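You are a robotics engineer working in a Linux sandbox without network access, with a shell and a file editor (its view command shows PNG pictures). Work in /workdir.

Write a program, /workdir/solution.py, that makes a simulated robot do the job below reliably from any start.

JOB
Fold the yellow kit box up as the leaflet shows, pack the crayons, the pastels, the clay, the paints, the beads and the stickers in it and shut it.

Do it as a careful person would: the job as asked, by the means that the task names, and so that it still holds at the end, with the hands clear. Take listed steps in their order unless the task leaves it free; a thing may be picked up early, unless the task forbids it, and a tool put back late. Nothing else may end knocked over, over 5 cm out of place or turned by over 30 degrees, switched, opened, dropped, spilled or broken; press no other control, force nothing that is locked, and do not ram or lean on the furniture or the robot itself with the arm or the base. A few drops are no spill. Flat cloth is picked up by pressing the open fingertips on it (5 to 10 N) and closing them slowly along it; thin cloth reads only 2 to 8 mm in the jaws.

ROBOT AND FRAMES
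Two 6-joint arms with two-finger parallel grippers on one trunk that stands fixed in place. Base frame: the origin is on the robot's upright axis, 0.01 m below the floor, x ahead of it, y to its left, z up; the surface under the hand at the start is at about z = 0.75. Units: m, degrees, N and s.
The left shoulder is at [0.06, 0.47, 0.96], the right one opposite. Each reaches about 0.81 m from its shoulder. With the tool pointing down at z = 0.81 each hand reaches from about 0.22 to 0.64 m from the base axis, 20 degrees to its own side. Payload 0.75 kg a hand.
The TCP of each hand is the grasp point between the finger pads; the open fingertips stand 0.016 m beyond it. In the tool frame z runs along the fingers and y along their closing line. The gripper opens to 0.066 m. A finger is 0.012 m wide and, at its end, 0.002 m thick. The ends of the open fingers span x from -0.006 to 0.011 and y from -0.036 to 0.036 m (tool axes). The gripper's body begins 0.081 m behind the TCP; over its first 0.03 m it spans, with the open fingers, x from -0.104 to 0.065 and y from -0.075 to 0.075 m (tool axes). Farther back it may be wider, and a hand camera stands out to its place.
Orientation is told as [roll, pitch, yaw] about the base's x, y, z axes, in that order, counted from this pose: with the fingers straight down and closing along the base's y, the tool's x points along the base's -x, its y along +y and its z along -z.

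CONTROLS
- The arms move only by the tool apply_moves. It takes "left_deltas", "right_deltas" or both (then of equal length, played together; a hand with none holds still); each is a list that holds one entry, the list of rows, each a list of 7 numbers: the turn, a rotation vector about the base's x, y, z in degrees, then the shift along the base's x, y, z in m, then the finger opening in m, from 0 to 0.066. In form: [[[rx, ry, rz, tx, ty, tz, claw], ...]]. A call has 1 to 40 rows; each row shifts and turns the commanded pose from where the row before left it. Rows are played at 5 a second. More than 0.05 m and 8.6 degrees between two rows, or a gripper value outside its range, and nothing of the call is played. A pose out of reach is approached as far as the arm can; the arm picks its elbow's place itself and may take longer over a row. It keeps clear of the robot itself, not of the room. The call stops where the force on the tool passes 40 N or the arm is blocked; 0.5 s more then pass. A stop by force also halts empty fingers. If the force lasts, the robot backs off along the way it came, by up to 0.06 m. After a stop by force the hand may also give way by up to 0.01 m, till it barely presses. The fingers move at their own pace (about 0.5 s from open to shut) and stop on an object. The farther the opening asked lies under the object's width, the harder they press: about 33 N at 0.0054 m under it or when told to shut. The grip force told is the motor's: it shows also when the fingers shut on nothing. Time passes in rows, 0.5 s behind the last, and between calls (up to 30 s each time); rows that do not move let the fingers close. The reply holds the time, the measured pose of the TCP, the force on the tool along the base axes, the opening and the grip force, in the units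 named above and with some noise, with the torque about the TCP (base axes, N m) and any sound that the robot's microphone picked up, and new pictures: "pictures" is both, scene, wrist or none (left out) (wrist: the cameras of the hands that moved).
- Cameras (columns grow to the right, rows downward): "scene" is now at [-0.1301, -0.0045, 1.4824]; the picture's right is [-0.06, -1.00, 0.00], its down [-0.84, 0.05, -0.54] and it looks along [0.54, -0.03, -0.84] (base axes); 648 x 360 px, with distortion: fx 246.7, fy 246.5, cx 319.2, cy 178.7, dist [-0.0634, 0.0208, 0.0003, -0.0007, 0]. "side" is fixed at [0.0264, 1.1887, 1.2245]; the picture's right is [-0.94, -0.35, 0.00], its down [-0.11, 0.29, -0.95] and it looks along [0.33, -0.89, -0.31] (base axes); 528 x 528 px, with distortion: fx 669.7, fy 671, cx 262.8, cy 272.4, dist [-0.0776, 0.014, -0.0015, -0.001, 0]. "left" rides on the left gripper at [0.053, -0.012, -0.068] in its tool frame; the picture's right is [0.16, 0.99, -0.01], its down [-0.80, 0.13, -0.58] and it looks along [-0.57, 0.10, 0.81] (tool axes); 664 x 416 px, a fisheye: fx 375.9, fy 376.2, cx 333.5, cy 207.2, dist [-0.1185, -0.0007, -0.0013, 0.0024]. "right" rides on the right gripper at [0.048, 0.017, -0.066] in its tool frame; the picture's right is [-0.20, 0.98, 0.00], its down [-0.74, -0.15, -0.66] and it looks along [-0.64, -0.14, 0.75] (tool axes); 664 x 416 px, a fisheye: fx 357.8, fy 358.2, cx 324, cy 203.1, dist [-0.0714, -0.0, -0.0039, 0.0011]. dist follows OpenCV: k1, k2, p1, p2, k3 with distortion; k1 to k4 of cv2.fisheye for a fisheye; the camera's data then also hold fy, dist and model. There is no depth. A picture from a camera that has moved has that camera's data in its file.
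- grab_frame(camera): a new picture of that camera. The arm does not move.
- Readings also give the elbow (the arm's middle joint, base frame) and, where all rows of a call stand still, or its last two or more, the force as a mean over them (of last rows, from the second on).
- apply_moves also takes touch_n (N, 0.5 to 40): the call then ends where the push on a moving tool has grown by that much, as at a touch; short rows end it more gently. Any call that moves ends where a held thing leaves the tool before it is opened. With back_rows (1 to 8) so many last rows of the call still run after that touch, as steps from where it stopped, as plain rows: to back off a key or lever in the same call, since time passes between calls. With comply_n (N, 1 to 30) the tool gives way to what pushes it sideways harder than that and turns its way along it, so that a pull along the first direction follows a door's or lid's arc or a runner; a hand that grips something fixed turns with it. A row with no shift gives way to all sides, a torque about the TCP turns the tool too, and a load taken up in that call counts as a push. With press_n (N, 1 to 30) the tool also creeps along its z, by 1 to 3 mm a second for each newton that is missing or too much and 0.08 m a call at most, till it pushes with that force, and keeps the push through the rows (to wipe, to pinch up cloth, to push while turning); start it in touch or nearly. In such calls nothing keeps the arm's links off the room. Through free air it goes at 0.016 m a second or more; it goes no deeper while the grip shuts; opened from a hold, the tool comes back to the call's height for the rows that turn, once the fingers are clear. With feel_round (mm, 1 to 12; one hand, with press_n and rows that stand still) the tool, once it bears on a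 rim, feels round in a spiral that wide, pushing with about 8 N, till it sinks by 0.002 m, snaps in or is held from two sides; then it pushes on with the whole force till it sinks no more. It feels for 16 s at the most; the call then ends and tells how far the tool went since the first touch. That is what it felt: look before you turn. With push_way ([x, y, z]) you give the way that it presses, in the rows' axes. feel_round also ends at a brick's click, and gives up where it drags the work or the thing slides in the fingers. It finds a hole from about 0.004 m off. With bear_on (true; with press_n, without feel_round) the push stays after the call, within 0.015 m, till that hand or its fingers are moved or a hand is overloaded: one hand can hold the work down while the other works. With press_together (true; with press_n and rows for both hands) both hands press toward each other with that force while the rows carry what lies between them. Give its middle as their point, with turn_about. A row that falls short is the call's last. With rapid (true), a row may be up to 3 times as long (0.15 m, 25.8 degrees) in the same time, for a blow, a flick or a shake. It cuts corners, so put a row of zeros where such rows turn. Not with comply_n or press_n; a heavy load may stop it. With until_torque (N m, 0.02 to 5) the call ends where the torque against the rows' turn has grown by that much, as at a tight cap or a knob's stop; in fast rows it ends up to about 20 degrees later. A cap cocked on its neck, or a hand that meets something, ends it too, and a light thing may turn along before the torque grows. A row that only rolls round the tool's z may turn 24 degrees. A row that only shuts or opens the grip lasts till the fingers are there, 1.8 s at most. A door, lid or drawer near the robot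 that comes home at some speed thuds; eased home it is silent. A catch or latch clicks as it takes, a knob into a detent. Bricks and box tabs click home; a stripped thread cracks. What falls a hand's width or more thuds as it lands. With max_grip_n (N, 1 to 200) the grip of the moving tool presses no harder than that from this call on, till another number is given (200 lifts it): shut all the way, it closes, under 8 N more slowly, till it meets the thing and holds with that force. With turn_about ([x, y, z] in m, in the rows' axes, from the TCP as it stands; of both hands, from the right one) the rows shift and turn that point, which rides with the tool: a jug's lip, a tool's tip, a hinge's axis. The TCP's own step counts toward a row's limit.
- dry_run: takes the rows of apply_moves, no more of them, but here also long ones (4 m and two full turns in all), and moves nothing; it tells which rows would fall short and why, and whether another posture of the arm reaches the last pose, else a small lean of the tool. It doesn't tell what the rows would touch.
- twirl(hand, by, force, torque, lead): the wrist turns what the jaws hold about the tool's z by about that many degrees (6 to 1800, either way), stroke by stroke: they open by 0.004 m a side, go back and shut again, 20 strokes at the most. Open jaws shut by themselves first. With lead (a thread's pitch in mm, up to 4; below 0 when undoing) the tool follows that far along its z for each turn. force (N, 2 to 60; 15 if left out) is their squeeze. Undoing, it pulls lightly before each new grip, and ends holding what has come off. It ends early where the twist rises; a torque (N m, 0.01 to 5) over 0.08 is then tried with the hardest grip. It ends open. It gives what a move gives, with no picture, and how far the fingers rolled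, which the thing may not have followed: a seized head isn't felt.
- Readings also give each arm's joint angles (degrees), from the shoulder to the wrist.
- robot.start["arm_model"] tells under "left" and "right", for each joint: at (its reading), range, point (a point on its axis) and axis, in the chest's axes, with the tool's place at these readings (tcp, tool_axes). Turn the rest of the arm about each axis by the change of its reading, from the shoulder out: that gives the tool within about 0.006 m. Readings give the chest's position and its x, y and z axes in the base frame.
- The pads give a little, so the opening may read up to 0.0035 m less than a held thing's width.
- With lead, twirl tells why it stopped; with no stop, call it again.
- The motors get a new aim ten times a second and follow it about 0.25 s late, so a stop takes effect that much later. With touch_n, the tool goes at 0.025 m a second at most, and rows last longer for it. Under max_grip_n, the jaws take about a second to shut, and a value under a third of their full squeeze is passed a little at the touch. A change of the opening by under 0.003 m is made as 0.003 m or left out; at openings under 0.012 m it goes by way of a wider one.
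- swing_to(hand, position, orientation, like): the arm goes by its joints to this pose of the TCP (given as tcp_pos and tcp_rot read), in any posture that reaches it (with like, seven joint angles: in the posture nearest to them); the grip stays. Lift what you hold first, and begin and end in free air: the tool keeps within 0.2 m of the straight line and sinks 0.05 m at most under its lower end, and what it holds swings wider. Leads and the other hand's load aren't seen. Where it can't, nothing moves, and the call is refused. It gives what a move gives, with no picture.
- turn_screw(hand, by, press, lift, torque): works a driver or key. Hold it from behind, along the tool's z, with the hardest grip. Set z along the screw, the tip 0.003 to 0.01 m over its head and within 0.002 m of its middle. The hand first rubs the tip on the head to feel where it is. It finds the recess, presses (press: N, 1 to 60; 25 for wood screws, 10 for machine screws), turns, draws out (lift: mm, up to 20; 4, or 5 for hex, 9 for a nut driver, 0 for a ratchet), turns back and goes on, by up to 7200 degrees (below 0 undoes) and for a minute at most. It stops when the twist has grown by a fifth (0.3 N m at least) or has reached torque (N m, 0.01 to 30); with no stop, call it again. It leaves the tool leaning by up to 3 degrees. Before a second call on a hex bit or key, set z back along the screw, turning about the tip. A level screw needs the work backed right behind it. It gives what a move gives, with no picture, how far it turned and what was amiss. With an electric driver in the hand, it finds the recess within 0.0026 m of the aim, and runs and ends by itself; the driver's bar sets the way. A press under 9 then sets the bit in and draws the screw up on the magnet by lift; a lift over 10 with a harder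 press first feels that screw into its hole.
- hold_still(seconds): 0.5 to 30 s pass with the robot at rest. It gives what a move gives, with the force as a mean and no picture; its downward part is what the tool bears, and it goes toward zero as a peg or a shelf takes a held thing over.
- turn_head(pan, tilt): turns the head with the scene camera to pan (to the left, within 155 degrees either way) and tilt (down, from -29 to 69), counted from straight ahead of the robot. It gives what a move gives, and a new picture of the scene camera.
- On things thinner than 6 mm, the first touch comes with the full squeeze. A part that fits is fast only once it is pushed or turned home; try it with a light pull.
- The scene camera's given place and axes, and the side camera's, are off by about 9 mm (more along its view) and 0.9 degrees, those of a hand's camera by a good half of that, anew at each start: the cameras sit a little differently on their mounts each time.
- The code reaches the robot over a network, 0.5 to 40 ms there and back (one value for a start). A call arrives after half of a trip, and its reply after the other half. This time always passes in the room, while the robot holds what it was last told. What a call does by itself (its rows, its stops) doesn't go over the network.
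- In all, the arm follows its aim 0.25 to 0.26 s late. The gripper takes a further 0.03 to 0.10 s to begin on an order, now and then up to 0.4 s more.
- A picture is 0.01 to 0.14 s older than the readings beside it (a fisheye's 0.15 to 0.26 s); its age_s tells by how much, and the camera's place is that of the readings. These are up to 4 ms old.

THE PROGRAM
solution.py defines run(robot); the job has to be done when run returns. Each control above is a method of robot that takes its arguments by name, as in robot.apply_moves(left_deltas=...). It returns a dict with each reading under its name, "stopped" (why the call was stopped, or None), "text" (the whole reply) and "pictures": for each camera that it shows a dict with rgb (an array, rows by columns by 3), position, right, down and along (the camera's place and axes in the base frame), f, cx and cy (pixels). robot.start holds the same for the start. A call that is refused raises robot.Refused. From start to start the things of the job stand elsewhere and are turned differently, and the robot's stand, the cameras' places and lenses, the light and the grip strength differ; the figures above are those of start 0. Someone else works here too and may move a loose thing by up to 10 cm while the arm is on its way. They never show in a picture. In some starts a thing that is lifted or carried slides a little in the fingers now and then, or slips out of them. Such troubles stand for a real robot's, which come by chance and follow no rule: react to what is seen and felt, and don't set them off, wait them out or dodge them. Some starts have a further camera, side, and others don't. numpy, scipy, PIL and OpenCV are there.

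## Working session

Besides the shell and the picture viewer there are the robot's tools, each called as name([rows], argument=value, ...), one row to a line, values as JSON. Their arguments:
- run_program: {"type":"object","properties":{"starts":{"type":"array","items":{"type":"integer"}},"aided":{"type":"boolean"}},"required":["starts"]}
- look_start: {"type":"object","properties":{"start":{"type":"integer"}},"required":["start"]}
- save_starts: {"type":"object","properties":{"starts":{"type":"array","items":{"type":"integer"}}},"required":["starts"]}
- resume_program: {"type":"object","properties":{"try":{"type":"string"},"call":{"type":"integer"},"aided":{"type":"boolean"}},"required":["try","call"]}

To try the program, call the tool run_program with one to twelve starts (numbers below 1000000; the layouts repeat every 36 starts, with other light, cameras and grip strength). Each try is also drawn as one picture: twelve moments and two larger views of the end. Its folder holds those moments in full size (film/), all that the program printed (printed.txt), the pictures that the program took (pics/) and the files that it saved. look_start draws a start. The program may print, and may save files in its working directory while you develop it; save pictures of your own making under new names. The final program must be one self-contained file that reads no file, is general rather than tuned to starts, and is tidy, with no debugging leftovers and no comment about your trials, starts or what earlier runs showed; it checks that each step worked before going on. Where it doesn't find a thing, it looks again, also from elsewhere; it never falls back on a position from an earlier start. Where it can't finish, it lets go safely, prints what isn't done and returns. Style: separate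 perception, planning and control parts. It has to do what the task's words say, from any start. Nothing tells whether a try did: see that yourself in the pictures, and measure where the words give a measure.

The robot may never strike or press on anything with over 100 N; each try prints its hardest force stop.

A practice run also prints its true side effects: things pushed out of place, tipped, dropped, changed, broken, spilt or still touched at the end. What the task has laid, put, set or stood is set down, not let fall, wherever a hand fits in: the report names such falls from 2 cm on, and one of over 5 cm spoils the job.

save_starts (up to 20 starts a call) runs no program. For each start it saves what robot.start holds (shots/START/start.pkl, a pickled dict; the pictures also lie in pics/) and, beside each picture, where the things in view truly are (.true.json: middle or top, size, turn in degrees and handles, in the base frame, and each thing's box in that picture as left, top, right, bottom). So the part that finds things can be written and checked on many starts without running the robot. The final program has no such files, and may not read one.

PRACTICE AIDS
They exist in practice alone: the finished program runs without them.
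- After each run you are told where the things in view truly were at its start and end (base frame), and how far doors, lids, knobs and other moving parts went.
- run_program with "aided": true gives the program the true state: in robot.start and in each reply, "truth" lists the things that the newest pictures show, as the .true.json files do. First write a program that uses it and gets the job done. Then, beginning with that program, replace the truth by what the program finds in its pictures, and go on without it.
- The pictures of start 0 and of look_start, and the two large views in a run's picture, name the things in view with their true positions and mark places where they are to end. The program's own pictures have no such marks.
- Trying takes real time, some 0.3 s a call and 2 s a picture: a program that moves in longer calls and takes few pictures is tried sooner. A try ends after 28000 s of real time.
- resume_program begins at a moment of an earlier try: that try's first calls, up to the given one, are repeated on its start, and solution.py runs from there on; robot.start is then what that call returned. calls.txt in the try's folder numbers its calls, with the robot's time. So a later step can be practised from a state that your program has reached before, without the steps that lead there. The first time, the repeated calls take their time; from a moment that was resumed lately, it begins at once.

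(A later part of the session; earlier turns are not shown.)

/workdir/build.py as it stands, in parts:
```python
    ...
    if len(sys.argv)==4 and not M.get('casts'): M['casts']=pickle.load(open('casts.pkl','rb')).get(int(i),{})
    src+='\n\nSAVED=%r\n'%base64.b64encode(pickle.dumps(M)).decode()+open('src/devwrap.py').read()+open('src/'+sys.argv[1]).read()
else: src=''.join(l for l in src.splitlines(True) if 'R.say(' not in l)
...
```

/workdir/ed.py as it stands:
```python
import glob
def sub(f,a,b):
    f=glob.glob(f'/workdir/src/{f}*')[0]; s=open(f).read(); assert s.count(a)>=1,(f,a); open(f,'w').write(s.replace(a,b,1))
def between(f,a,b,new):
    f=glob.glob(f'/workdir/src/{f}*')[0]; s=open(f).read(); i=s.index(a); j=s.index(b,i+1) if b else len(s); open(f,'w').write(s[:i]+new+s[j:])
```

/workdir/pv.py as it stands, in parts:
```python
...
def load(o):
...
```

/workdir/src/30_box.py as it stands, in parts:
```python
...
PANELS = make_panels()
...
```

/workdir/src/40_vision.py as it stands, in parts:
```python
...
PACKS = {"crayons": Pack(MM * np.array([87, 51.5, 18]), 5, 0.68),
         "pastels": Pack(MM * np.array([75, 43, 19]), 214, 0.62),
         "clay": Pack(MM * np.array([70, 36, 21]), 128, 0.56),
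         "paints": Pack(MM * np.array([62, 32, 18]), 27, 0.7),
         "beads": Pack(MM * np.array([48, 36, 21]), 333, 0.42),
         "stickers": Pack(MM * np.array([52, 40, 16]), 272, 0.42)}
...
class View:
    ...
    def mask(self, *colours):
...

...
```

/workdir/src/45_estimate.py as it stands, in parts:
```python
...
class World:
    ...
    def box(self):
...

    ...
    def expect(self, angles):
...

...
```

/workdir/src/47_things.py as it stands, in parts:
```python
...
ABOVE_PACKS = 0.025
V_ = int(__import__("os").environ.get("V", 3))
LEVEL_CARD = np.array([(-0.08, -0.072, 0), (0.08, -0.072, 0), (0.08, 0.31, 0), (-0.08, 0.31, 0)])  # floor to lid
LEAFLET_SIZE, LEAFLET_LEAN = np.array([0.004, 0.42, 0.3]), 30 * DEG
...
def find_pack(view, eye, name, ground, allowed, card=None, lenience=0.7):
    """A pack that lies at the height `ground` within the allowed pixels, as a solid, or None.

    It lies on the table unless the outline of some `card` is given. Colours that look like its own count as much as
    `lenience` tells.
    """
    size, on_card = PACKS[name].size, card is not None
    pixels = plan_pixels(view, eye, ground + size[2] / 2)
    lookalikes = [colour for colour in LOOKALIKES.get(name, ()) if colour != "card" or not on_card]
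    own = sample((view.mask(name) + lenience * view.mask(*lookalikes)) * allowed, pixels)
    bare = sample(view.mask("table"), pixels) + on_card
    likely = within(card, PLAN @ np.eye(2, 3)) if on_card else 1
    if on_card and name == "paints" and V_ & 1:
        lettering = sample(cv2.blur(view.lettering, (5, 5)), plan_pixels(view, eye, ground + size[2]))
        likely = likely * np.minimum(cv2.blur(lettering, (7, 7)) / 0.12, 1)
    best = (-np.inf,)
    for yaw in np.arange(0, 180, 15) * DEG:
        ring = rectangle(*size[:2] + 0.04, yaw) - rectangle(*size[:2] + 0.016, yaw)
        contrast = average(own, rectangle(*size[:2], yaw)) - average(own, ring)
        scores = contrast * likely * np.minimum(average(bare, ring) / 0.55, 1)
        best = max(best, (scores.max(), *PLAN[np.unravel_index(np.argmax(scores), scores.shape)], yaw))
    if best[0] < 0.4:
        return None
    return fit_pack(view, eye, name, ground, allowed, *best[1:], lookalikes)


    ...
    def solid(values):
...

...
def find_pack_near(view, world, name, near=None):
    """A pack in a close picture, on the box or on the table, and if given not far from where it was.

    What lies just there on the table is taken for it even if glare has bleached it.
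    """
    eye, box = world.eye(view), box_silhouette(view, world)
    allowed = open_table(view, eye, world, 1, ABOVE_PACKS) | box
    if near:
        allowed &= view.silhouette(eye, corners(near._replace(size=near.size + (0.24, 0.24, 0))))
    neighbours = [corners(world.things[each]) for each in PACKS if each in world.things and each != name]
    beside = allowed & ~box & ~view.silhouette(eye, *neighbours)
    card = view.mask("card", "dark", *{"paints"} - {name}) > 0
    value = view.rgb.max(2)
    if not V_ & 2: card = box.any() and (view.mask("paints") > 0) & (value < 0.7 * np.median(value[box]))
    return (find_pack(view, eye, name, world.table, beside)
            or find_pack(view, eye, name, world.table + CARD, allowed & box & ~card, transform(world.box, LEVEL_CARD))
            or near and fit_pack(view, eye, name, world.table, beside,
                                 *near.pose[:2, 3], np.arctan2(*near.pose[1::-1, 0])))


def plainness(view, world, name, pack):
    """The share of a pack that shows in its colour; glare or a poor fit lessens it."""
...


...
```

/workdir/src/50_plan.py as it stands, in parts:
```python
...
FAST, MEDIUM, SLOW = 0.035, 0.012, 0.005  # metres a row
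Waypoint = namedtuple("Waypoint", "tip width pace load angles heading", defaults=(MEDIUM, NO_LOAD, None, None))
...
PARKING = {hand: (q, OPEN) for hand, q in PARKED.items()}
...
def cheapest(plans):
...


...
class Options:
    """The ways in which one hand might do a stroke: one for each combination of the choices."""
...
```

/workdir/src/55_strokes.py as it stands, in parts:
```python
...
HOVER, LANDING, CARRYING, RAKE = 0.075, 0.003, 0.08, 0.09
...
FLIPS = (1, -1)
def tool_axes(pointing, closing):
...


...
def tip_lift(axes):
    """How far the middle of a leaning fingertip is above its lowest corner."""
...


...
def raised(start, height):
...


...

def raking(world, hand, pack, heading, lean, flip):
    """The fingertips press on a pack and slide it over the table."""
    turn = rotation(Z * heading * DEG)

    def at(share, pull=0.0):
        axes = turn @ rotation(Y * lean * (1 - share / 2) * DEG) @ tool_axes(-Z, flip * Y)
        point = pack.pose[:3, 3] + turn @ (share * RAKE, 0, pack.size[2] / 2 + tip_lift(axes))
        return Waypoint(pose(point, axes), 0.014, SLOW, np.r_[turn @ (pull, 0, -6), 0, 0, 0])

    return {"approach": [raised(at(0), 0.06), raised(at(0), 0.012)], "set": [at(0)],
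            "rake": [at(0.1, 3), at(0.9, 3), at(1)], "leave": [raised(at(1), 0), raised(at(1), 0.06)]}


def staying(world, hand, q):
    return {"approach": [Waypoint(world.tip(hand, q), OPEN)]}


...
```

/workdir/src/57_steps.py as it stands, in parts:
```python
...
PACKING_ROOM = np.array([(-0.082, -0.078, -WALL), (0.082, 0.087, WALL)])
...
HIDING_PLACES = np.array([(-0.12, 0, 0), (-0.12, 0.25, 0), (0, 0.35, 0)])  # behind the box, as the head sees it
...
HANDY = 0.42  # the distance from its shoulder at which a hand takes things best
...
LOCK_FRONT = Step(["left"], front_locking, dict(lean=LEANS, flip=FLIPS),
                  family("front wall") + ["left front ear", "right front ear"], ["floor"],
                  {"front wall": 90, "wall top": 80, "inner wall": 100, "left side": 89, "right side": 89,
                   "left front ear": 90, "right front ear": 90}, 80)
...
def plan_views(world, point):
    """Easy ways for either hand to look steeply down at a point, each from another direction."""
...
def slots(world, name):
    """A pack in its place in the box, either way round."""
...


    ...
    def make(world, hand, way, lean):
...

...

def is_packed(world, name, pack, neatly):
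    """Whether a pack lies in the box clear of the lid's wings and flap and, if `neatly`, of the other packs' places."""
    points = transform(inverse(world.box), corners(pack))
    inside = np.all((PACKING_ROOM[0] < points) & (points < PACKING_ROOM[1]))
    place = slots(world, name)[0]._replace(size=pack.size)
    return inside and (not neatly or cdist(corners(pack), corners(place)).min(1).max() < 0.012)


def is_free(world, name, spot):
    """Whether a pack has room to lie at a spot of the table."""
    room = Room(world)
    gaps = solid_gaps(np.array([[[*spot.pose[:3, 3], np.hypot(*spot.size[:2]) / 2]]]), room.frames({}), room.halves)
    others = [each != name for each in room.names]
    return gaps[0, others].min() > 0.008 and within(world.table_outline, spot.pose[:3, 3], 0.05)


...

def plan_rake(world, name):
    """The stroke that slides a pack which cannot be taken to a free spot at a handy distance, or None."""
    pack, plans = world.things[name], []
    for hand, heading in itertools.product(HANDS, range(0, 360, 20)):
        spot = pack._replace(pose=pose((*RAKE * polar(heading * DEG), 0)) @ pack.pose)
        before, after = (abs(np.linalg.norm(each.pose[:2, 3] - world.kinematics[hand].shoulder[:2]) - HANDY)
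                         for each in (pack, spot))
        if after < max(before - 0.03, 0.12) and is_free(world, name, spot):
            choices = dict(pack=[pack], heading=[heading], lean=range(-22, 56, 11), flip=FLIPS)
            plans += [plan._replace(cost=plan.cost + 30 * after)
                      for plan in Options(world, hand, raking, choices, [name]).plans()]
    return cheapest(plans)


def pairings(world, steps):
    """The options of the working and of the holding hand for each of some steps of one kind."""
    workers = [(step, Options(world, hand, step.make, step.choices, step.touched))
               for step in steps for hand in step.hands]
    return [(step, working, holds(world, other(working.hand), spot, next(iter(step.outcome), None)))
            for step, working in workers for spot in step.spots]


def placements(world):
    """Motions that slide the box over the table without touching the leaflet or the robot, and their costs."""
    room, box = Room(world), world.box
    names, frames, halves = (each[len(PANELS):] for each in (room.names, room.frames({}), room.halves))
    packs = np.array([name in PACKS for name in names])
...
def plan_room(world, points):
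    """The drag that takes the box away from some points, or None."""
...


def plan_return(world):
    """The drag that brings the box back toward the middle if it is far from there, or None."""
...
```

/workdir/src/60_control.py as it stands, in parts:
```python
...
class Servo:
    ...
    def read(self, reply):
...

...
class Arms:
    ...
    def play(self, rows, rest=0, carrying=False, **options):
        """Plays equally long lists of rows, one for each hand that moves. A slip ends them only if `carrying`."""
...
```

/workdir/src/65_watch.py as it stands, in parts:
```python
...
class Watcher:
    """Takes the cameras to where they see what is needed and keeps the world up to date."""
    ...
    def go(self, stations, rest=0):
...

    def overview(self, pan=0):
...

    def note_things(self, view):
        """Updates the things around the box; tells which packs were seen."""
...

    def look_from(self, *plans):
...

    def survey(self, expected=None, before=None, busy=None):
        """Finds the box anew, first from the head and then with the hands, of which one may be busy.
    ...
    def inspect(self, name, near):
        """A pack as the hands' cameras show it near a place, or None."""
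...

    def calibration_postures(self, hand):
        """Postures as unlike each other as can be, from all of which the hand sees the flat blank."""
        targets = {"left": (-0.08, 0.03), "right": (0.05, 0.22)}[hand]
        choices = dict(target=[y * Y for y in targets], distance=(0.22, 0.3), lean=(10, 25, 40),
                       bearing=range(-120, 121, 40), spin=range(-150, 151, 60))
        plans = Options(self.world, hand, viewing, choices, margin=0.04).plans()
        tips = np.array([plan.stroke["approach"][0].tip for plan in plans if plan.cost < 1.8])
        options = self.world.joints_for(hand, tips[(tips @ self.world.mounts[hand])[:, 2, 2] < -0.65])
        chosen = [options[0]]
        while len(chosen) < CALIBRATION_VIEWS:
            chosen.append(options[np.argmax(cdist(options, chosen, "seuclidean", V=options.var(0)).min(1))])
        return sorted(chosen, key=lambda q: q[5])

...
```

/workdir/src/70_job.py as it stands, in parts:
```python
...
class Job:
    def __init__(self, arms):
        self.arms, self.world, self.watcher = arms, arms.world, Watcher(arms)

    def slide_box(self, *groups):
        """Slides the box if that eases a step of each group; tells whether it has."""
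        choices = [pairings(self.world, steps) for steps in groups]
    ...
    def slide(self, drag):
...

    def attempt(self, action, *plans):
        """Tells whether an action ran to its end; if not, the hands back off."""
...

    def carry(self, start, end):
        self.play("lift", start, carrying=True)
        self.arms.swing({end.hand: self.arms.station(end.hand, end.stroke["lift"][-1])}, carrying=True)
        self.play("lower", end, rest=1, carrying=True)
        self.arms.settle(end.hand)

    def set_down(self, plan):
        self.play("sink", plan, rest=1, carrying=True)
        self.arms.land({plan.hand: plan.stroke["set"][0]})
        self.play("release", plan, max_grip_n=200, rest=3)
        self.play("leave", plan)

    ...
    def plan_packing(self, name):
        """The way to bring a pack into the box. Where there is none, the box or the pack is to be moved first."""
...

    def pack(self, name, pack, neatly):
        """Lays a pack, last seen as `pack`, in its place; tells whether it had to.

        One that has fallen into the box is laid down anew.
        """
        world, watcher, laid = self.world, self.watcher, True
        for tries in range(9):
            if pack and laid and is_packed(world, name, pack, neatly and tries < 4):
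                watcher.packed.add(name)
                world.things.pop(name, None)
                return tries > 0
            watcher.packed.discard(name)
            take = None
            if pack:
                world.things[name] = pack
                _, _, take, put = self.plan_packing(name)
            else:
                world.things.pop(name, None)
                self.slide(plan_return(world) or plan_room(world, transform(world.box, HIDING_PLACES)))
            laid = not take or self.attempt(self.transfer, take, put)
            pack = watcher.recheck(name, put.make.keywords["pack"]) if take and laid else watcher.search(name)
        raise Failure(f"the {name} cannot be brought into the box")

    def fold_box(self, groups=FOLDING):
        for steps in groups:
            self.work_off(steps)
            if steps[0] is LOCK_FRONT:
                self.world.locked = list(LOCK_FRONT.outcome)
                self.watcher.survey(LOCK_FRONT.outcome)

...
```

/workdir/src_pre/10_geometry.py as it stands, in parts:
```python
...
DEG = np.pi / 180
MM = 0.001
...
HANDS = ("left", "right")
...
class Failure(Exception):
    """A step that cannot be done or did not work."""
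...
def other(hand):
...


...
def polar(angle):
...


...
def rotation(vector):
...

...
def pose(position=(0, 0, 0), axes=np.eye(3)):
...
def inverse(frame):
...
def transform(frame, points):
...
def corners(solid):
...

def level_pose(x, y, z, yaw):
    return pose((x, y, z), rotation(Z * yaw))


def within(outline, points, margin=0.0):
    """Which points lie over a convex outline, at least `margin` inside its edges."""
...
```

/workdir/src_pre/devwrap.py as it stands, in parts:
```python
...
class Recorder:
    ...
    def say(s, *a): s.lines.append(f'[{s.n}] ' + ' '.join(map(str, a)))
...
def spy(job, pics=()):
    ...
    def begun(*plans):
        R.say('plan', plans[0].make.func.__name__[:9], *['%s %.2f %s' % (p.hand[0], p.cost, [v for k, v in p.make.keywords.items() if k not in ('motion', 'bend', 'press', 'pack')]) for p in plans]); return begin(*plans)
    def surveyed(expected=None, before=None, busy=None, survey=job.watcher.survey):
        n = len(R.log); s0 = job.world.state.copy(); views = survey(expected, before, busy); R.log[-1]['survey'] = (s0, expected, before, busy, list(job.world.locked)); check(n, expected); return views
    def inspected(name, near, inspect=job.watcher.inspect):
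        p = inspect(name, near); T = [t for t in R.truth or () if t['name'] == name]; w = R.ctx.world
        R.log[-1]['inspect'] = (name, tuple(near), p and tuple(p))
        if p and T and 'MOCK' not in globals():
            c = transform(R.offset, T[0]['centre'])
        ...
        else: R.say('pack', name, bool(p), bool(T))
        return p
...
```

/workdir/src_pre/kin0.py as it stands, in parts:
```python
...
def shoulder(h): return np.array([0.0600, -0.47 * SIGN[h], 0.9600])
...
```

```bash
cd /workdir && python3 - <<'E'
from ed import *
sub('47',' and V_ & 1','')
sub('47','''    value = view.rgb.max(2)
    if not V_ & 2: card = box.any() and (view.mask("paints") > 0) & (value < 0.7 * np.median(value[box]))
''','')
sub('47','V_ = int(__import__("os").environ.get("V", 3))\n','')
sub('10','''def level_pose(''','''def displacement(solid, place):
    """How far a solid's corners lie from where they would at a pose, either way round."""
    return cdist(corners(solid), corners(solid._replace(pose=place))).min(1).max()


def level_pose(''')
between('55','def raking','def staying','''def raking(world, hand, pack, way, lean, flip):
    """The fingertips press on a pack and slide it by the vector `way`."""
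    turn = rotation(Z * np.arctan2(way[1], way[0]))

    def at(share, pull=0.0):
        tilt = lean * (1 - share / 2 * np.linalg.norm(way) / RAKE)
        axes = turn @ rotation(Y * tilt * DEG) @ tool_axes(-Z, flip * Y)
        point = pack.pose[:3, 3] + share * way + (pack.size[2] / 2 + tip_lift(axes)) * Z
        return Waypoint(pose(point, axes), 0.014, SLOW, np.r_[turn @ (pull, 0, -6), 0, 0, 0])

    return {"approach": [raised(at(0), 0.06), raised(at(0), 0.012)], "set": [at(0)],
            "rake": [at(0.1, 3), at(1, 3)], "leave": [at(1), raised(at(1), 0), raised(at(1), 0.06)]}


''')
between('57','def is_packed','def is_free','''def is_inside(world, pack):
    return within(transform(world.box, PANELS["floor"].outline), pack.pose[:3, 3], 0.012)


def is_packed(world, name, pack, neatly):
    """Whether a pack lies in the box clear of the lid's wings and flap and, if `neatly`, of the other packs' places."""
    points = transform(inverse(world.box), corners(pack))
    clear = np.all((PACKING_ROOM[0] < points) & (points < PACKING_ROOM[1]))
    return clear and (not neatly or displacement(pack, slots(world, name)[0].pose) < 0.012)


''')
between('57','def plan_rake','def pairings','''def plan_rake(world, name):
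    """The stroke that slides a pack which cannot be taken to a free spot at a handy distance, or None."""
    pack, plans = world.things[name], []
    for hand, heading in itertools.product(HANDS, range(0, 360, 20)):
        way = np.r_[RAKE * polar(heading * DEG), 0]
        spot = pack._replace(pose=pose(way) @ pack.pose)
        before, after = (abs(np.linalg.norm(each.pose[:2, 3] - world.kinematics[hand].shoulder[:2]) - HANDY)
                         for each in (pack, spot))
        if after < max(before - 0.03, 0.12) and is_free(world, name, spot):
            choices = dict(pack=[pack], way=[way], lean=range(-22, 56, 11), flip=FLIPS)
            plans += [plan._replace(cost=plan.cost + 30 * after)
                      for plan in Options(world, hand, raking, choices, [name]).plans()]
    return cheapest(plans)


def plan_tidying(world, name):
    """The stroke that slides a pack to its place in the box if it lies near that and is hardly turned, or None."""
    pack, place = world.things[name], slots(world, name)[0].pose
    way = (place - pack.pose)[:3, 3] * [1, 1, 0]
    if np.linalg.norm(way) > 0.03 or displacement(pack, pose(-way) @ place) > 0.007:
        return None
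    choices = dict(pack=[pack], way=[way], lean=range(-22, 23, 11), flip=FLIPS)
    return cheapest(plan for hand in HANDS for plan in Options(world, hand, raking, choices, [name], 0.003).plans())


''')
between('65','    def inspect','    def calibration_postures','''    def inspect(self, name, near, tolerance=np.inf):
        """A pack as the hands' cameras show it near a place, or None.

        They look from further sides if it shows poorly or lies farther from that place than `tolerance`.
        """
        world, best, pack = self.world, -1, near
        for plan in itertools.islice(plan_views(world, near.pose[:3, 3]), 3):
            self.go({other(plan.hand): PARKING[other(plan.hand)]})
            view, = self.look_from(plan)
            found = find_pack_near(view, world, name, near)
            best, pack = max((best, pack), (plainness(view, world, name, found), found), key=lambda entry: entry[0])
            if best > 0.62 and displacement(pack, near.pose) < tolerance:
                break
        return pack

    def search_box(self, name):
        glimpses = [find_pack_near(view, self.world, name) for view in self.survey()]
        return self.inspect(name, next(filter(None, glimpses), slots(self.world, name)[0]))

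    def search(self, name):
        """Finds a pack on the table, looking to both sides if need be, or else on the box."""
        for pan in (0, 30, -30):
            if name in self.note_things(self.overview(pan)):
                return self.inspect(name, self.world.things[name]) or self.note_things(self.overview(pan)).get(name)
            pack = pan == 0 and self.search_box(name)
            if pack:
                return pack
        return None

    def recheck(self, name, laid):
        """Finds a pack that has been laid down. One that shows nowhere is too like the card and lies as laid."""
        return self.inspect(name, laid, 0.008) or self.search(name) or laid

''')
sub('70','''        self.arms, self.world, self.watcher = arms, arms.world, Watcher(arms)
''','''        self.arms, self.world, self.watcher = arms, arms.world, Watcher(arms)
        self.lifted = False  # whether the pack in hand has not been set down since it was lifted
        self.corrections = dict.fromkeys(PACKS, 0)  # how often a pack has been moved inside the box
''')
sub('70','''    def carry(self, start, end):
''','''    def carry(self, start, end):
        self.lifted = True
''')
sub('70','''        self.play("release", plan, max_grip_n=200, rest=3)
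''','''        self.lifted = False
        self.play("release", plan, max_grip_n=200, rest=3)
''')
between('70','    def pack(self','    def fold_box','''    def move_pack(self, name, pack):
        """Makes one move that brings a pack nearer to its place, and finds it anew."""
        world, watcher = self.world, self.watcher
        world.things[name], inside = pack, is_inside(world, pack)
        tidying = not self.lifted and plan_tidying(world, name)
        if tidying:
            self.attempt(self.rake, tidying)
        else:
            _, _, take, put = self.plan_packing(name)
            if take and self.attempt(self.transfer, take, put):
                return watcher.recheck(name, put.make.keywords["pack"])
        return watcher.search(name) or (slots(world, name)[0] if inside and not self.lifted else None)

    def uncover(self, name):
        """Slides the box away from where it may hide a pack, and looks for that again."""
        self.world.things.pop(name, None)
        self.slide(plan_return(self.world) or plan_room(self.world, transform(self.world.box, HIDING_PLACES)))
        return self.watcher.search(name)

    def pack(self, name, pack, neatly):
        """Lays a pack, last seen as `pack`, in its place; tells whether it had to.

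        One that has fallen into the box is laid down anew. After some corrections it may lie in there as it will.
        """
        world, self.lifted = self.world, False
        for tries in range(10):
            if pack and is_inside(world, pack):
                corrections = self.corrections[name]
                if corrections == 4 or not self.lifted and is_packed(world, name, pack, neatly and corrections < 2):
                    self.watcher.packed.add(name)
                    world.things.pop(name, None)
                    return tries > 0
                self.corrections[name] += 1
            self.watcher.packed.discard(name)
            pack = self.move_pack(name, pack) if pack else self.uncover(name)
        raise Failure(f"the {name} cannot be brought into the box")

''')
s=open('src/devwrap.py').read().replace('def inspected(name, near, inspect=job.watcher.inspect):\n        p = inspect(name, near);','def inspected(name, near, *more, inspect=job.watcher.inspect):\n        p = inspect(name, near, *more);').replace("'press', 'pack')]","'press', 'pack', 'way')]"); open('src/devwrap.py','w').write(s)
E
grep -n "class Options" -A62 src/50_plan.py; grep -n "^RAKE\|^SLOW\|^LANDING" src/*.py
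```

```text
130:class Options:
131-    """The ways in which one hand might do a stroke: one for each combination of the choices."""
132-
133-    def __init__(self, world, hand, make, choices, touched=(), margin=0.0):
134-        self.world, self.hand, self.touched, self.margin, self.room = world, hand, touched, margin, Room(world)
135-        makers = [partial(make, world, hand, **dict(zip(choices, values)))
136-                  for values in itertools.product(*choices.values())]
137-        drafts = [Plan((maker.keywords.get("lean", 0) / 55) ** 2, hand, maker(), None, maker) for maker in makers]
138-        self.drafts = [draft._replace(cost=draft.cost + sum(likeness(draft, plan) ** 4 for plan in world.failed_plans))
139-                       for draft in drafts if draft.stroke]
140-        self.waypoints = [key_waypoints(draft.stroke) for draft in self.drafts]
141-        self.tips = np.array([point.tip for points in self.waypoints for point in points]).reshape(-1, 4, 4)
142-        self.firsts = np.cumsum([0] + [len(points) for points in self.waypoints])[:-1]
143-
144-    def reach(self, motion):
145-        """The joints at all waypoints and the cost of each way's postures, were the box moved by `motion`."""
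146-        joints = self.world.joints_for(self.hand, motion @ self.tips)
147-        jumps = np.abs(joints - np.roll(joints, 1, 0)).max(1) > 100 * DEG
148-        jumps[self.firsts] = False
149-        costs = np.maximum.reduceat(np.where(jumps, np.inf, posture_cost(joints)), self.firsts)
150-        return joints, costs + [draft.cost for draft in self.drafts]
151-
152-    def plans(self, motion=UNMOVED):
153-        """The ways that are within reach and clear of everything else, the best first."""
154-        joints, costs = self.reach(motion)
155-        found = []
156-        for draft, points, first, cost in zip(self.drafts, self.waypoints, self.firsts, costs):
157-            if cost == np.inf or not all(within(self.world.table_outline, (motion @ point.tip)[:3, 3], 0.045)
158-                                         for point in draft.stroke.get("land", ())):
159-                continue
160-            part = slice(first, first + len(points))
161-            widths, angles = [point.width for point in points], [point.angles for point in points]
162-            spheres = self.room.spheres(self.hand, motion @ self.tips[part], joints[part], widths)
163-            clearance = self.room.clearances(spheres, self.touched, angles, motion).min() - self.margin
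164-            if clearance > LEAST_CLEARANCE:
165-                travel = np.abs(joints[first] - PARKED[self.hand]).sum()
166-                cost += 3 * shortfall(clearance, GOOD_CLEARANCE, 0) + 0.02 * travel
167-                found.append(draft._replace(cost=cost, spheres=spheres.reshape(-1, 4)))
168-        return sorted(found, key=lambda plan: plan.cost)
169-
170-
171-def strain(world, worker, holder):
172-    """How nearly the working hand turns or tips the box under the holding one."""
173-    hold = holder.stroke.get("hold", holder.stroke["approach"])[0]
174-    if not hold.load[2] < -1:
175-        return 0
176-    levers, forces = np.array([(point.tip[:3, 3] - hold.tip[:3, 3], point.load[:3]) for phase in worker.stroke.values()
177-                               for point in phase]).transpose(1, 0, 2)
178-    forces[:, 2] = np.maximum(forces[:, 2], 0)
179-    torques = cross(levers, forces)
180-    bearing = transform(inverse(world.box), hold.tip[:3, 3] + cross(Z, torques) / (forces[:, 2:] + hold.load[2]))
181-    return (np.abs(torques[:, 2]).max() / 0.52) ** 4 + shortfall(np.abs(bearing[:, 0]).max(), 0.05, 0.11)
182-
183-
184-Team = namedtuple("Team", "cost step worker holder")
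185-NO_TEAM = Team(np.inf, None, None, None)
186-
187-
188-def best_team(world, pairings, motion=UNMOVED):
189-    """The best plans for a working and a holding hand that keep clear of each other.
190-
191-    Each pairing is a step with the Options of both hands.
192-    """
```

```bash
cd /workdir && sed -i 's/\[name\], 0.003).plans/[name]).plans/' src/57_steps.py && grep -n "RAKE =\|SLOW\b.*=.*#\|LANDING =\|LEAST_CLEARANCE.*=" src/[0-9]*.py; cat > src/e21.py <<'E'
def experiment(a, w):
    j = spy(Job(a), ('rake',)); w.locked = list(LOCK_FRONT.outcome); w.expect({k: v * DEG for k, v in LOCK_FRONT.outcome.items()})
    j.watcher.packed = set(PACKS); j.watcher.survey()
    for name, way in (('crayons', (-14, 0, 0)), ('pastels', (6, 9, 0)), ('paints', (16, -8, 0)), ('beads', (-15, 0, 0))):
        p = j.watcher.recheck(name, slots(w, name)[0]); w.things[name] = p
        ch = dict(pack=[p], way=[w.box[:3, :3] @ way * MM], lean=range(-22, 23, 11), flip=FLIPS)
        plan = cheapest(q for h in HANDS for q in Options(w, h, raking, ch, [name]).plans())
        if not plan: R.say('no plan', name); w.things.pop(name); continue
        j.attempt(j.rake, plan); j.watcher.survey()
        R.say('result', j.pack(name, j.watcher.recheck(name, slots(w, name)[0]), True))
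E
python3 build.py e21.py 079_start145 p
```

```text
src/50_plan.py:6:FAST, MEDIUM, SLOW = 0.035, 0.012, 0.005  # metres a row
src/50_plan.py:11:LEAST_CLEARANCE, GOOD_CLEARANCE = 1 * MM, 18 * MM
src/55_strokes.py:7:HOVER, LANDING, CARRYING, RAKE = 0.075, 0.003, 0.08, 0.09
resume 079_start145 call 611
```

resume_program(try="079_start145", call=611, aided=true)

```text
start 145: the program ran to its end; ended at 1710 s after 188 calls; force stops 0; side effects: none; picture: runs/082_start145/film.png
truly, at the start (base frame, m): yellow kit box middle [0.439, 0.0, 0.75], turned -169.0 degrees; crayons middle [0.402, 0.405, 0.757], turned -76.0 degrees; yellow kit box inside top [0.44, -0.002, 0.752], turned -169.0 degrees; pastels middle [0.587, 0.298, 0.758], turned -150.0 degrees; clay middle [0.334, -0.355, 0.76], turned 172.0 degrees; paints middle [0.335, 0.305, 0.758], turned -150.0 degrees; beads middle [0.621, -0.319, 0.759], turned -76.0 degrees; stickers middle [0.584, -0.494, 0.756], turned -10.0 degrees; yellow kit box right lid wing middle [0.374, -0.249, 0.75], turned to 0.0 degrees (shut 90.0, open 0.0); yellow kit box right back ear middle [0.342, -0.137, 0.75], turned to 0.0 degrees (shut 90.0, open 0.0); yellow kit box lid middle [0.483, -0.224, 0.75], turned to 0.0 degrees (shut 90.0, open 0.0); yellow kit box back wall middle [0.462, -0.115, 0.75], turned to -0.0 degrees (shut 90.0, open 0.0); yellow kit box right front ear middle [0.298, 0.092, 0.75], turned to -0.0 degrees (shut 90.0, open 0.0); yellow kit box inner wall middle [0.407, 0.17, 0.75], turned to 0.0 degrees (shut 90.0, open 0.0); yellow kit box wall top middle [0.412, 0.142, 0.75], turned to -0.0 degrees (shut 90.0, open 0.0); yellow kit box right side middle [0.32, -0.023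, 0.75], turned to 0.0 degrees (shut 90.0, open 0.0)
truly, at the end (base frame, m): yellow kit box middle [0.4, -0.002, 0.75], turned 171.0 degrees; crayons middle [0.454, 0.018, 0.76], turned 81.0 degrees; yellow kit box inside top [0.4, -0.004, 0.752], turned 171.0 degrees; pastels middle [0.341, -0.034, 0.761], turned 79.0 degrees; clay middle [0.402, 0.031, 0.763], turned 84.0 degrees; paints middle [0.353, 0.046, 0.761], turned 82.0 degrees; beads middle [0.446, -0.057, 0.762], turned -100.0 degrees; stickers middle [0.391, -0.06, 0.759], turned 80.0 degrees; yellow kit box left back ear middle [0.454, -0.101, 0.776], turned to 88.1 degrees (shut 90.0, open 0.0); yellow kit box left side middle [0.496, -0.018, 0.775], turned to 88.9 degrees (shut 90.0, open 0.0); yellow kit box back wall middle [0.382, -0.117, 0.75], turned to 0.0 degrees (shut 90.0, open 0.0); yellow kit box right back ear middle [0.318, -0.076, 0.776], turned to 93.5 degrees (shut 90.0, open 0.0); yellow kit box wall top middle [0.415, 0.085, 0.801], turned to 84.1 degrees (shut 90.0, open 0.0); yellow kit box left lid wing middle [0.45, -0.245, 0.769], turned to 101.6 degrees (shut 90.0, open 0.0); yellow kit box left front ear middle [0.481, 0.074, 0.776], turned to 89.6 degrees (shut 90.0, open 0.0); yellow kit box inner wall middle [0.414, 0.082, 0.776], turned to 95.0 degrees (shut 90.0, open 0.0)
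truly, parts that move: yellow kit box right lid wing turns from 90 (shut) to 0 (open) degrees: 0 at the start, 0 to 169.1 on the way, 99.7 at the end; yellow kit box right back ear turns from 90 (shut) to 0 (open) degrees: 0 at the start, -31.1 to 159.1 on the way, 93.5 at the end; yellow kit box lid turns from 90 (shut) to 0 (open) degrees: 0 at the start, 0 to 0.2 on the way, -0 at the end; yellow kit box back wall turns from 90 (shut) to 0 (open) degrees: -0 at the start, -0.6 to 0.5 on the way, 0 at the end; yellow kit box right front ear turns from 90 (shut) to 0 (open) degrees: -0 at the start, -31.2 to 143.7 on the way, 89.6 at the end; yellow kit box inner wall turns from 90 (shut) to 0 (open) degrees: 0 at the start, 0 to 108.8 on the way, 95 at the end; yellow kit box wall top turns from 90 (shut) to 0 (open) degrees: -0 at the start, -0 to 98.6 on the way, 84.1 at the end; yellow kit box right side turns from 90 (shut) to 0 (open) degrees: 0 at the start, 0 to 147.5 on the way, 88.9 at the end
```

```bash
cd /workdir && cut -c1-150 runs/082_start145/say.txt | grep -v TRUE; ls runs | tail -3
```

```text
[618] seen err 1.3 0.2 -0.2
[621] pack crayons err [0.4 0.9 2. ] turn -0 w 51 in box [-50.9 -27.8  10. ]
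[621] plan raking l 0.13 [-11, 1]
[623] hop! -1.7
[629] rake l at [-69.4 -28.2  20.4] miss [-4.2  0.6  0.1] push [-0.4 -1.8 -4. ] F [10 -7  8] w 14
[636] seen err 1.1 -0.2 0.1
[640] pack crayons err [0.4 0.9 2. ] turn -1 w 51 in box [-50.7 -27.6  10. ]
[640] result False
[643] pack pastels err [-0.5 -0.2  1.5] turn -1 w 40 in box [52.3 39.7 11. ]
[643] plan raking l 0.16 [-11, -1]
[645] hop! -2.2
[651] rake l at [62.2 51.7 21.9] miss [3.5 2.7 0.1] push [ 1.9  1.2 -5.5] F [  5 -10   7] w 14
[658] seen err 1.2 0.5 0.0
[661] pack pastels err [-0.1 -0.   1.5] turn -0 w 40 in box [52.3 39.5 11. ]
[661] result False
[664] pack paints err [ 0.1 -0.3  1. ] turn -0 w 35 in box [ 52.2 -39.3  11. ]
[664] plan raking l 0.30 [-11, -1]
[666] hop! 1.0
[672] rake l at [ 70.1 -47.   20.9] miss [ 2.1 -0.   0.2] push [ 2.1 -1.1 -6.4] F [-11   8   5] w 14
[679] seen err 1.3 0.5 0.1
[688] pack paints err [ 0.1 -1.4  1. ] turn -2 w 34 in box [ 68.2 -46.1  11. ]
[688] plan raking l 0.21 [11, 1]
[690] hop! -4.2
[697] rake l at [ 52.4 -35.8  20.7] miss [-3.6  2.2  0.2] push [-0.9 -0.1 -5.1] F [ 11 -10  11] w 14
[706] seen err 1.1 -0.2 0.3
[709] pack paints err [-0.  -3.4  1. ] turn -1 w 34 in box [ 67.5 -45.1  11. ]
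[709] plan raking l 0.14 [11, 1]
[711] hop! -2.4
[718] rake l at [ 52.5 -36.   20.7] miss [-3.5  2.  -0. ] push [-1.3 -0.4 -5.3] F [12 -8 10] w 14
[727] seen err 1.2 -0.1 0.3
[730] pack paints err [-0.6 -3.2  1. ] turn -1 w 33 in box [ 67.1 -46.1  11. ]
[730] plan raking l 0.27 [11, 1]
[732] hop! -3.6
[739] rake l at [ 53.2 -36.4  20.9] miss [-2.8  1.6  0. ] push [-0.5 -0.9 -4.3] F [ 12 -10   7] w 14
[748] seen err 0.9 -0.1 0.2
[752] pack paints err [ 0.2 -0.7  1. ] turn -0 w 34 in box [ 54.4 -40.   11. ]
[752] result True
[755] pack beads err [-0.7  2.2  1.5] turn -0 w 35 in box [-53.6  54.4  12. ]
[755] plan raking r 1.06 [-11, 1]
[757] hop! -5.1
[763] rake r at [-73.8  56.4  24.7] miss [-6.3  4.   0.4] push [-2.8 -1.3 -6.8] F [ 9 10  8] w 14
[770] seen err 1.0 -0.2 0.2
[780] pack beads err [-0.5  1.   1.5] turn -0 w 36 in box [-76.2  56.   12. ]
[780] plan raking r 1.17 [11, -1]
[782] hop! -3.5
[787] rake r at [-47.4  47.7  25.4] miss [ 6.6 -5.3  1.2] push [ 1.9  0.2 -7.1] F [ -9 -10   4] w 14
[796] seen err 0.9 0.2 0.3
[799] pack beads err [-0.9  2.3  1.5] turn -1 w 36 in box [-54.4  46.8  12. ]
[799] result True
080_start1018
080_start1019
082_start145
```

```bash
cd /workdir && python3 - <<'E'
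from ed import *
sub('55','np.r_[turn @ (pull, 0, -6), 0, 0, 0])\n\n    return {"approach": [raised(at(0), 0.06)','np.r_[turn @ (pull, 0, -press), 0, 0, 0])\n\n    return {"approach": [raised(at(0), 0.06)')
sub('55','    def at(share, pull=0.0):\n        tilt','    def at(share, press=6, pull=0):\n        tilt')
sub('55','"rake": [at(0.1, 3), at(1, 3)]','"rake": [at(0, 12), at(0.1, 12, 4), at(1, 12, 4)]')
E
python3 build.py e21.py 079_start145 p
```

```text
resume 079_start145 call 611
```

resume_program(try="079_start145", call=611, aided=true)

```text
start 145: the program ran to its end; ended at 1516 s after 94 calls; force stops 0; side effects: none; picture: runs/083_start145/film.png
truly, at the start (base frame, m): yellow kit box middle [0.439, 0.0, 0.75], turned -169.0 degrees; crayons middle [0.402, 0.405, 0.757], turned -76.0 degrees; yellow kit box inside top [0.44, -0.002, 0.752], turned -169.0 degrees; pastels middle [0.587, 0.298, 0.758], turned -150.0 degrees; clay middle [0.334, -0.355, 0.76], turned 172.0 degrees; paints middle [0.335, 0.305, 0.758], turned -150.0 degrees; beads middle [0.621, -0.319, 0.759], turned -76.0 degrees; stickers middle [0.584, -0.494, 0.756], turned -10.0 degrees; yellow kit box right lid wing middle [0.374, -0.249, 0.75], turned to 0.0 degrees (shut 90.0, open 0.0); yellow kit box right back ear middle [0.342, -0.137, 0.75], turned to 0.0 degrees (shut 90.0, open 0.0); yellow kit box lid middle [0.483, -0.224, 0.75], turned to 0.0 degrees (shut 90.0, open 0.0); yellow kit box back wall middle [0.462, -0.115, 0.75], turned to -0.0 degrees (shut 90.0, open 0.0); yellow kit box right front ear middle [0.298, 0.092, 0.75], turned to -0.0 degrees (shut 90.0, open 0.0); yellow kit box inner wall middle [0.407, 0.17, 0.75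], turned to 0.0 degrees (shut 90.0, open 0.0); yellow kit box wall top middle [0.412, 0.142, 0.75], turned to -0.0 degrees (shut 90.0, open 0.0); yellow kit box right side middle [0.32, -0.023, 0.75], turned to 0.0 degrees (shut 90.0, open 0.0)
truly, at the end (base frame, m): yellow kit box middle [0.375, 0.022, 0.75], turned 174.0 degrees; crayons middle [0.429, 0.044, 0.76], turned 84.0 degrees; yellow kit box inside top [0.375, 0.021, 0.752], turned 174.0 degrees; pastels middle [0.318, -0.013, 0.761], turned 83.0 degrees; clay middle [0.375, 0.055, 0.763], turned 87.0 degrees; paints middle [0.326, 0.066, 0.761], turned 85.0 degrees; beads middle [0.424, -0.037, 0.762], turned -96.0 degrees; stickers middle [0.37, -0.037, 0.759], turned 84.0 degrees; yellow kit box left side middle [0.471, 0.012, 0.775], turned to 88.8 degrees (shut 90.0, open 0.0); yellow kit box left back ear middle [0.434, -0.073, 0.776], turned to 88.1 degrees (shut 90.0, open 0.0); yellow kit box wall top middle [0.384, 0.11, 0.801], turned to 84.1 degrees (shut 90.0, open 0.0); yellow kit box left front ear middle [0.451, 0.103, 0.776], turned to 89.6 degrees (shut 90.0, open 0.0); yellow kit box back wall middle [0.363, -0.094, 0.75], turned to 0.1 degrees (shut 90.0, open 0.0); yellow kit box inner wall middle [0.384, 0.107, 0.776], turned to 95.0 degrees (shut 90.0, open 0.0); yellow kit box right back ear middle [0.297, -0.056, 0.776], turned to 93.5 degrees (shut 90.0, open 0.0); yellow kit box front wall middle [0.384, 0.114, 0.775], turned to 89.4 degrees (shut 90.0, open 0.0)
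truly, parts that move: yellow kit box right lid wing turns from 90 (shut) to 0 (open) degrees: 0 at the start, 0 to 99.7 on the way, 99.7 at the end; yellow kit box right back ear turns from 90 (shut) to 0 (open) degrees: 0 at the start, 0 to 93.5 on the way, 93.5 at the end; yellow kit box lid turns from 90 (shut) to 0 (open) degrees: 0 at the start, -0.1 to 0 on the way, -0.1 at the end; yellow kit box back wall turns from 90 (shut) to 0 (open) degrees: -0 at the start, -0 to 0.1 on the way, 0.1 at the end; yellow kit box right front ear turns from 90 (shut) to 0 (open) degrees: -0 at the start, -0 to 89.6 on the way, 89.6 at the end; yellow kit box inner wall turns from 90 (shut) to 0 (open) degrees: 0 at the start, 0 to 95 on the way, 95 at the end; yellow kit box wall top turns from 90 (shut) to 0 (open) degrees: -0 at the start, -0 to 84.1 on the way, 84.1 at the end; yellow kit box right side turns from 90 (shut) to 0 (open) degrees: 0 at the start, 0 to 88.8 on the way, 88.8 at the end
```

```bash
cd /workdir && cut -c1-150 runs/083_start145/say.txt | grep -v "TRUE\|hop\|seen"
```

```text
[621] pack crayons err [-0.1  0.7  2. ] turn 0 w 51 in box [-50.9 -27.8  10. ]
[621] plan raking l 0.13 [-11, 1]
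[630] rake l at [-66.  -27.2  19.9] miss [-1.3  1.3 -0.2] push [ -3.1  -0.7 -11.1] F [13 -7 16] w 14
[641] pack crayons err [-0.7  0.7  2. ] turn -1 w 51 in box [-52.3 -27.   10. ]
[641] result False
[644] pack pastels err [ 0.2 -0.1  1.5] turn -1 w 39 in box [52.8 40.3 11. ]
[644] plan raking l 0.17 [-11, -1]
[651] rake l at [61.  53.  21.8] miss [ 2.5  3.6 -0.1] push [  2.2   2.4 -11.4] F [  2 -10  15] w 14
[661] pack pastels err [ 0.2 -0.6  1.5] turn -1 w 40 in box [52.4 40.6 11. ]
[661] result False
[664] pack paints err [-0.3 -0.1  1. ] turn -0 w 34 in box [ 51.2 -38.   11. ]
[664] plan raking l 0.24 [-11, -1]
[672] rake l at [ 67.9 -45.   20.5] miss [ 0.3  0.9 -0.1] push [  3.6  -2.1 -11.7] F [-12   9   9] w 14
[682] pack paints err [-0.9 -0.1  1. ] turn -1 w 34 in box [ 51.6 -38.4  11. ]
[682] result False
[685] pack beads err [-0.6  0.1  1.5] turn 0 w 35 in box [-55.3  54.4  12. ]
[685] plan raking r 1.39 [-11, 1]
[694] rake r at [-68.   54.9  23.3] miss [ 1.7  0.5 -0.5] push [ -4.2  -0.2 -11.5] F [11  9 18] w 14
[705] pack beads err [-0.4  0.2  1.5] turn -0 w 35 in box [-56.  54.  12.]
[705] result False
```

```bash
cd /workdir && python3 - <<'E'
import pickle,numpy as np
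for r in ('082','083'):
    P=pickle.load(open(f'runs/{r}_start145/log.pkl','rb'))
    for e in P['log']:
        if 'true' in e: B=e['true'][0]; print(r,e['n'],(B[:2,3]*1000).round(),round(np.degrees(np.arctan2(B[1,0],B[0,0])),1))
E
grep -n "def finger_section" -A14 src/*.py | head -24; grep -n "def tip_lift" -A6 src/5*.py
```

```text
082 618 [372.  29.] 173.2
082 636 [390.  27.] 170.7
082 658 [380.  15.] 171.6
082 679 [380.  15.] 171.6
082 706 [392.   3.] 171.2
082 727 [405.  -6.] 170.4
082 748 [405.  -6.] 170.4
082 770 [405.  -6.] 170.4
082 796 [405.  -6.] 170.4
083 618 [372.  29.] 173.2
083 637 [389.  25.] 172.8
083 658 [381.  11.] 172.9
083 679 [366.  19.] 173.2
083 701 [379.  19.] 173.6
src/20_arm.py:87:def finger_section(height, width):
src/20_arm.py-88-    """Corners of the finger on the tool's +y side at a height above its tip."""
src/20_arm.py-89-    near, far = 0.00764 + 0.204 * height, -0.00218 - 0.356 * height
src/20_arm.py-90-    inner, outer = width / 2 + 0.0974 * height, width / 2 + 0.00174 + 0.427 * min(height, 0.058)
src/20_arm.py-91-    return np.array([[x, y, 0.016 - height] for x, y in ((near, outer), (near, inner), (far, inner), (far, outer))])
src/20_arm.py-92-
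src/20_arm.py-93-
src/20_arm.py-94-FINGER = MM * np.array([(2.4, 2, 12, 5), (1.6, 4.5, 2, 8), (6, 8, -12, 8), (-5, 8, -12, 8), (9, 12, -27, 10),
src/20_arm.py-95-                        (-11, 12, -27, 10), (12, 16, -44, 13), (-15, 16, -44, 13)])
src/20_arm.py-96-FINGER_SPHERES = 2 * len(FINGER)
src/20_arm.py-97-BODY = MM * np.array([(x, y, -80, 19) for x in (-11, 13) for y in (-60, -30, 0, 30, 60)]
src/20_arm.py-98-                     + [(-5, 0, -112, 36), (-5, 0, -152, 36), (0, 0, -200, 45), (-50, 0, -120, 20), (-82, 0, -108, 29)])
src/20_arm.py-99-FINGER_EDGES = np.concatenate([finger_section(height, 0) - TIP[:3, 3] for height in np.arange(0, 0.06, MM)])
src/20_arm.py-100-
src/20_arm.py-101-
src/55_strokes.py:28:def tip_lift(axes):
src/55_strokes.py-29-    """How far the middle of a leaning fingertip is above its lowest corner."""
src/55_strokes.py-30-    return 0.0049 * abs(axes[2, 0])
src/55_strokes.py-31-
src/55_strokes.py-32-
src/55_strokes.py-33-def waypoint(world, point, axes, width, pace=MEDIUM, force=np.zeros(3), lever=0.0, angles=None, heading=None):
src/55_strokes.py-34-    """A waypoint from a pose and a force in the box's frame; the force acts `lever` along the closing line."""
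```

```bash
cd /workdir && python3 - <<'E'
from ed import *
between('55','def raking','def staying','''def raking(world, hand, pack, way, press, lean, flip):
    """The fingertips press on a pack and slide it by the vector `way`."""
    turn = rotation(Z * np.arctan2(way[1], way[0]))

    def at(share, pull=0.0):
        tilt = lean * (1 - share / 2 * np.linalg.norm(way) / RAKE)
        axes = turn @ rotation(Y * tilt * DEG) @ tool_axes(-Z, flip * Y)
        point = pack.pose[:3, 3] + share * way + (pack.size[2] / 2 + tip_lift(axes)) * Z
        return Waypoint(pose(point, axes), 0.014, SLOW, np.r_[press * turn @ (pull, 0, -1), 0, 0, 0])

    return {"approach": [raised(at(0), 0.06), raised(at(0), 0.012)], "set": [at(0)],
            "rake": [at(0.1, 0.5), at(0.9, 0.5), at(1)], "leave": [raised(at(1), 0), raised(at(1), 0.06)]}


''')
sub('57','way=[way], lean=range(-22, 56, 11)','way=[way], press=[6], lean=range(-22, 56, 11)')
sub('57','way=[way], lean=range(-22, 23, 11)','way=[way], press=[3], lean=range(-22, 23, 11)')
sub('57','''    """The stroke that slides a pack to its place in the box if it lies near that and is hardly turned, or None."""
''','''    """The stroke that slides a pack to its place in the box if it lies near that and is hardly turned, or None.

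    It presses lightly, or the box would slide along.
    """
''')
E
sed -i 's/\* MM\], lean/* MM], press=[3], lean/' src/e21.py; python3 build.py e21.py 079_start145 p
```

```text
resume 079_start145 call 611
```

resume_program(try="079_start145", call=611, aided=true)

```text
start 145: the program ran to its end; ended at 1661 s after 154 calls; force stops 0; side effects: none; picture: runs/084_start145/film.png
truly, at the start (base frame, m): yellow kit box middle [0.439, 0.0, 0.75], turned -169.0 degrees; crayons middle [0.402, 0.405, 0.757], turned -76.0 degrees; yellow kit box inside top [0.44, -0.002, 0.752], turned -169.0 degrees; pastels middle [0.587, 0.298, 0.758], turned -150.0 degrees; clay middle [0.334, -0.355, 0.76], turned 172.0 degrees; paints middle [0.335, 0.305, 0.758], turned -150.0 degrees; beads middle [0.621, -0.319, 0.759], turned -76.0 degrees; stickers middle [0.584, -0.494, 0.756], turned -10.0 degrees; yellow kit box right lid wing middle [0.374, -0.249, 0.75], turned to 0.0 degrees (shut 90.0, open 0.0); yellow kit box right back ear middle [0.342, -0.137, 0.75], turned to 0.0 degrees (shut 90.0, open 0.0); yellow kit box lid middle [0.483, -0.224, 0.75], turned to 0.0 degrees (shut 90.0, open 0.0); yellow kit box back wall middle [0.462, -0.115, 0.75], turned to -0.0 degrees (shut 90.0, open 0.0); yellow kit box right front ear middle [0.298, 0.092, 0.75], turned to -0.0 degrees (shut 90.0, open 0.0); yellow kit box inner wall middle [0.407, 0.17, 0.75], turned to 0.0 degrees (shut 90.0, open 0.0); yellow kit box wall top middle [0.412, 0.142, 0.75], turned to -0.0 degrees (shut 90.0, open 0.0); yellow kit box right side middle [0.32, -0.023, 0.75], turned to 0.0 degrees (shut 90.0, open 0.0)
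truly, at the end (base frame, m): yellow kit box middle [0.375, 0.03, 0.75], turned 172.0 degrees; crayons middle [0.427, 0.048, 0.76], turned 82.0 degrees; yellow kit box inside top [0.375, 0.028, 0.752], turned 172.0 degrees; pastels middle [0.315, -0.01, 0.761], turned 81.0 degrees; clay middle [0.376, 0.063, 0.763], turned 85.0 degrees; paints middle [0.317, 0.082, 0.761], turned 83.0 degrees; beads middle [0.425, -0.031, 0.762], turned -98.0 degrees; stickers middle [0.368, -0.029, 0.759], turned 82.0 degrees; yellow kit box left side middle [0.472, 0.017, 0.775], turned to 88.8 degrees (shut 90.0, open 0.0); yellow kit box left back ear middle [0.432, -0.067, 0.776], turned to 88.1 degrees (shut 90.0, open 0.0); yellow kit box wall top middle [0.387, 0.118, 0.801], turned to 84.1 degrees (shut 90.0, open 0.0); yellow kit box left front ear middle [0.454, 0.109, 0.776], turned to 89.6 degrees (shut 90.0, open 0.0); yellow kit box back wall middle [0.36, -0.086, 0.75], turned to 0.0 degrees (shut 90.0, open 0.0); yellow kit box inner wall middle [0.387, 0.114, 0.776], turned to 95.0 degrees (shut 90.0, open 0.0); yellow kit box right back ear middle [0.295, -0.048, 0.776], turned to 90.9 degrees (shut 90.0, open 0.0); yellow kit box front wall middle [0.388, 0.121, 0.775], turned to 89.4 degrees (shut 90.0, open 0.0)
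truly, parts that move: yellow kit box right lid wing turns from 90 (shut) to 0 (open) degrees: 0 at the start, 0 to 99.7 on the way, 99.7 at the end; yellow kit box right back ear turns from 90 (shut) to 0 (open) degrees: 0 at the start, 0 to 93.5 on the way, 90.9 at the end; yellow kit box lid turns from 90 (shut) to 0 (open) degrees: 0 at the start, 0 to 0 on the way, -0 at the end; yellow kit box back wall turns from 90 (shut) to 0 (open) degrees: -0 at the start, -0 to -0 on the way, 0 at the end; yellow kit box right front ear turns from 90 (shut) to 0 (open) degrees: -0 at the start, -0 to 89.6 on the way, 89.6 at the end; yellow kit box inner wall turns from 90 (shut) to 0 (open) degrees: 0 at the start, 0 to 95 on the way, 95 at the end; yellow kit box wall top turns from 90 (shut) to 0 (open) degrees: -0 at the start, -0 to 84.1 on the way, 84.1 at the end; yellow kit box right side turns from 90 (shut) to 0 (open) degrees: 0 at the start, 0 to 88.8 on the way, 88.8 at the end
```

```bash
cd /workdir && cut -c1-150 runs/084_start145/say.txt | grep -v "TRUE\|hop\|seen"
```

```text
[621] pack crayons err [0.2 0.8 2. ] turn -0 w 51 in box [-51.  -28.1  10. ]
[621] plan raking l 0.13 [-11, 1]
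[629] rake l at [-62.7 -26.9  20.1] miss [ 2.3  2.  -0.2] push [ 0.2 -0.7 -2.3] F [ 9 -8  8] w 14
[646] pack crayons err [-0.3  0.8  2. ] turn -0 w 51 in box [-56.9 -27.8  10. ]
[646] plan raking l 0.17 [11, -1]
[653] rake l at [-47.6 -26.4  20.3] miss [-0.6 -0.4 -0. ] push [-0.2  0.2 -3.4] F [-11  11   0] w 14
[666] pack crayons err [0.5 0.2 2. ] turn -1 w 52 in box [-50.1 -24.9  10. ]
[666] result True
[669] pack pastels err [-0.1  0.4  1.5] turn -1 w 40 in box [52.2 40.2 11. ]
[669] plan raking l 0.14 [-11, -1]
[676] rake l at [54.9 44.4 21.9] miss [-3.4 -4.5 -0. ] push [ 1.  -0.  -2.5] F [ 7 -9  6] w 14
[689] pack pastels err [-0.6  1.7  1.5] turn -1 w 40 in box [53.4 47.3 11. ]
[689] result False
[692] pack paints err [0.1 0.1 1. ] turn 0 w 34 in box [ 51.8 -38.6  11. ]
[692] plan raking l 0.26 [-11, -1]
[700] rake l at [ 66.1 -44.9  21. ] miss [-1.6  1.8  0. ] push [ 1.1 -1.1 -2.3] F [-9  9  0] w 14
[716] pack paints err [-0.2 -1.2  1. ] turn -1 w 34 in box [ 63.8 -43.9  11. ]
[716] result False
[719] pack beads err [0.1 0.4 1.5] turn 0 w 36 in box [-54.4  54.1  12. ]
[719] plan raking r 1.36 [-11, 1]
[728] rake r at [-67.   51.   24.1] miss [ 2.5 -2.7  0.1] push [-0.5  0.1 -3.3] F [ 7 13  8] w 14
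[746] pack beads err [-1.4 -0.2  1.5] turn 1 w 35 in box [-66.2  51.7  12. ]
[746] plan raking r 1.30 [11, -1]
[752] rake r at [-56.9  54.8  24.5] miss [-2.9  1.8  0.6] push [ 1.1  1.  -2.3] F [ -7 -13  -1] w 14
[765] pack beads err [-1.3  0.6  1.5] turn 0 w 36 in box [-58.3  53.7  12. ]
[765] result True
```

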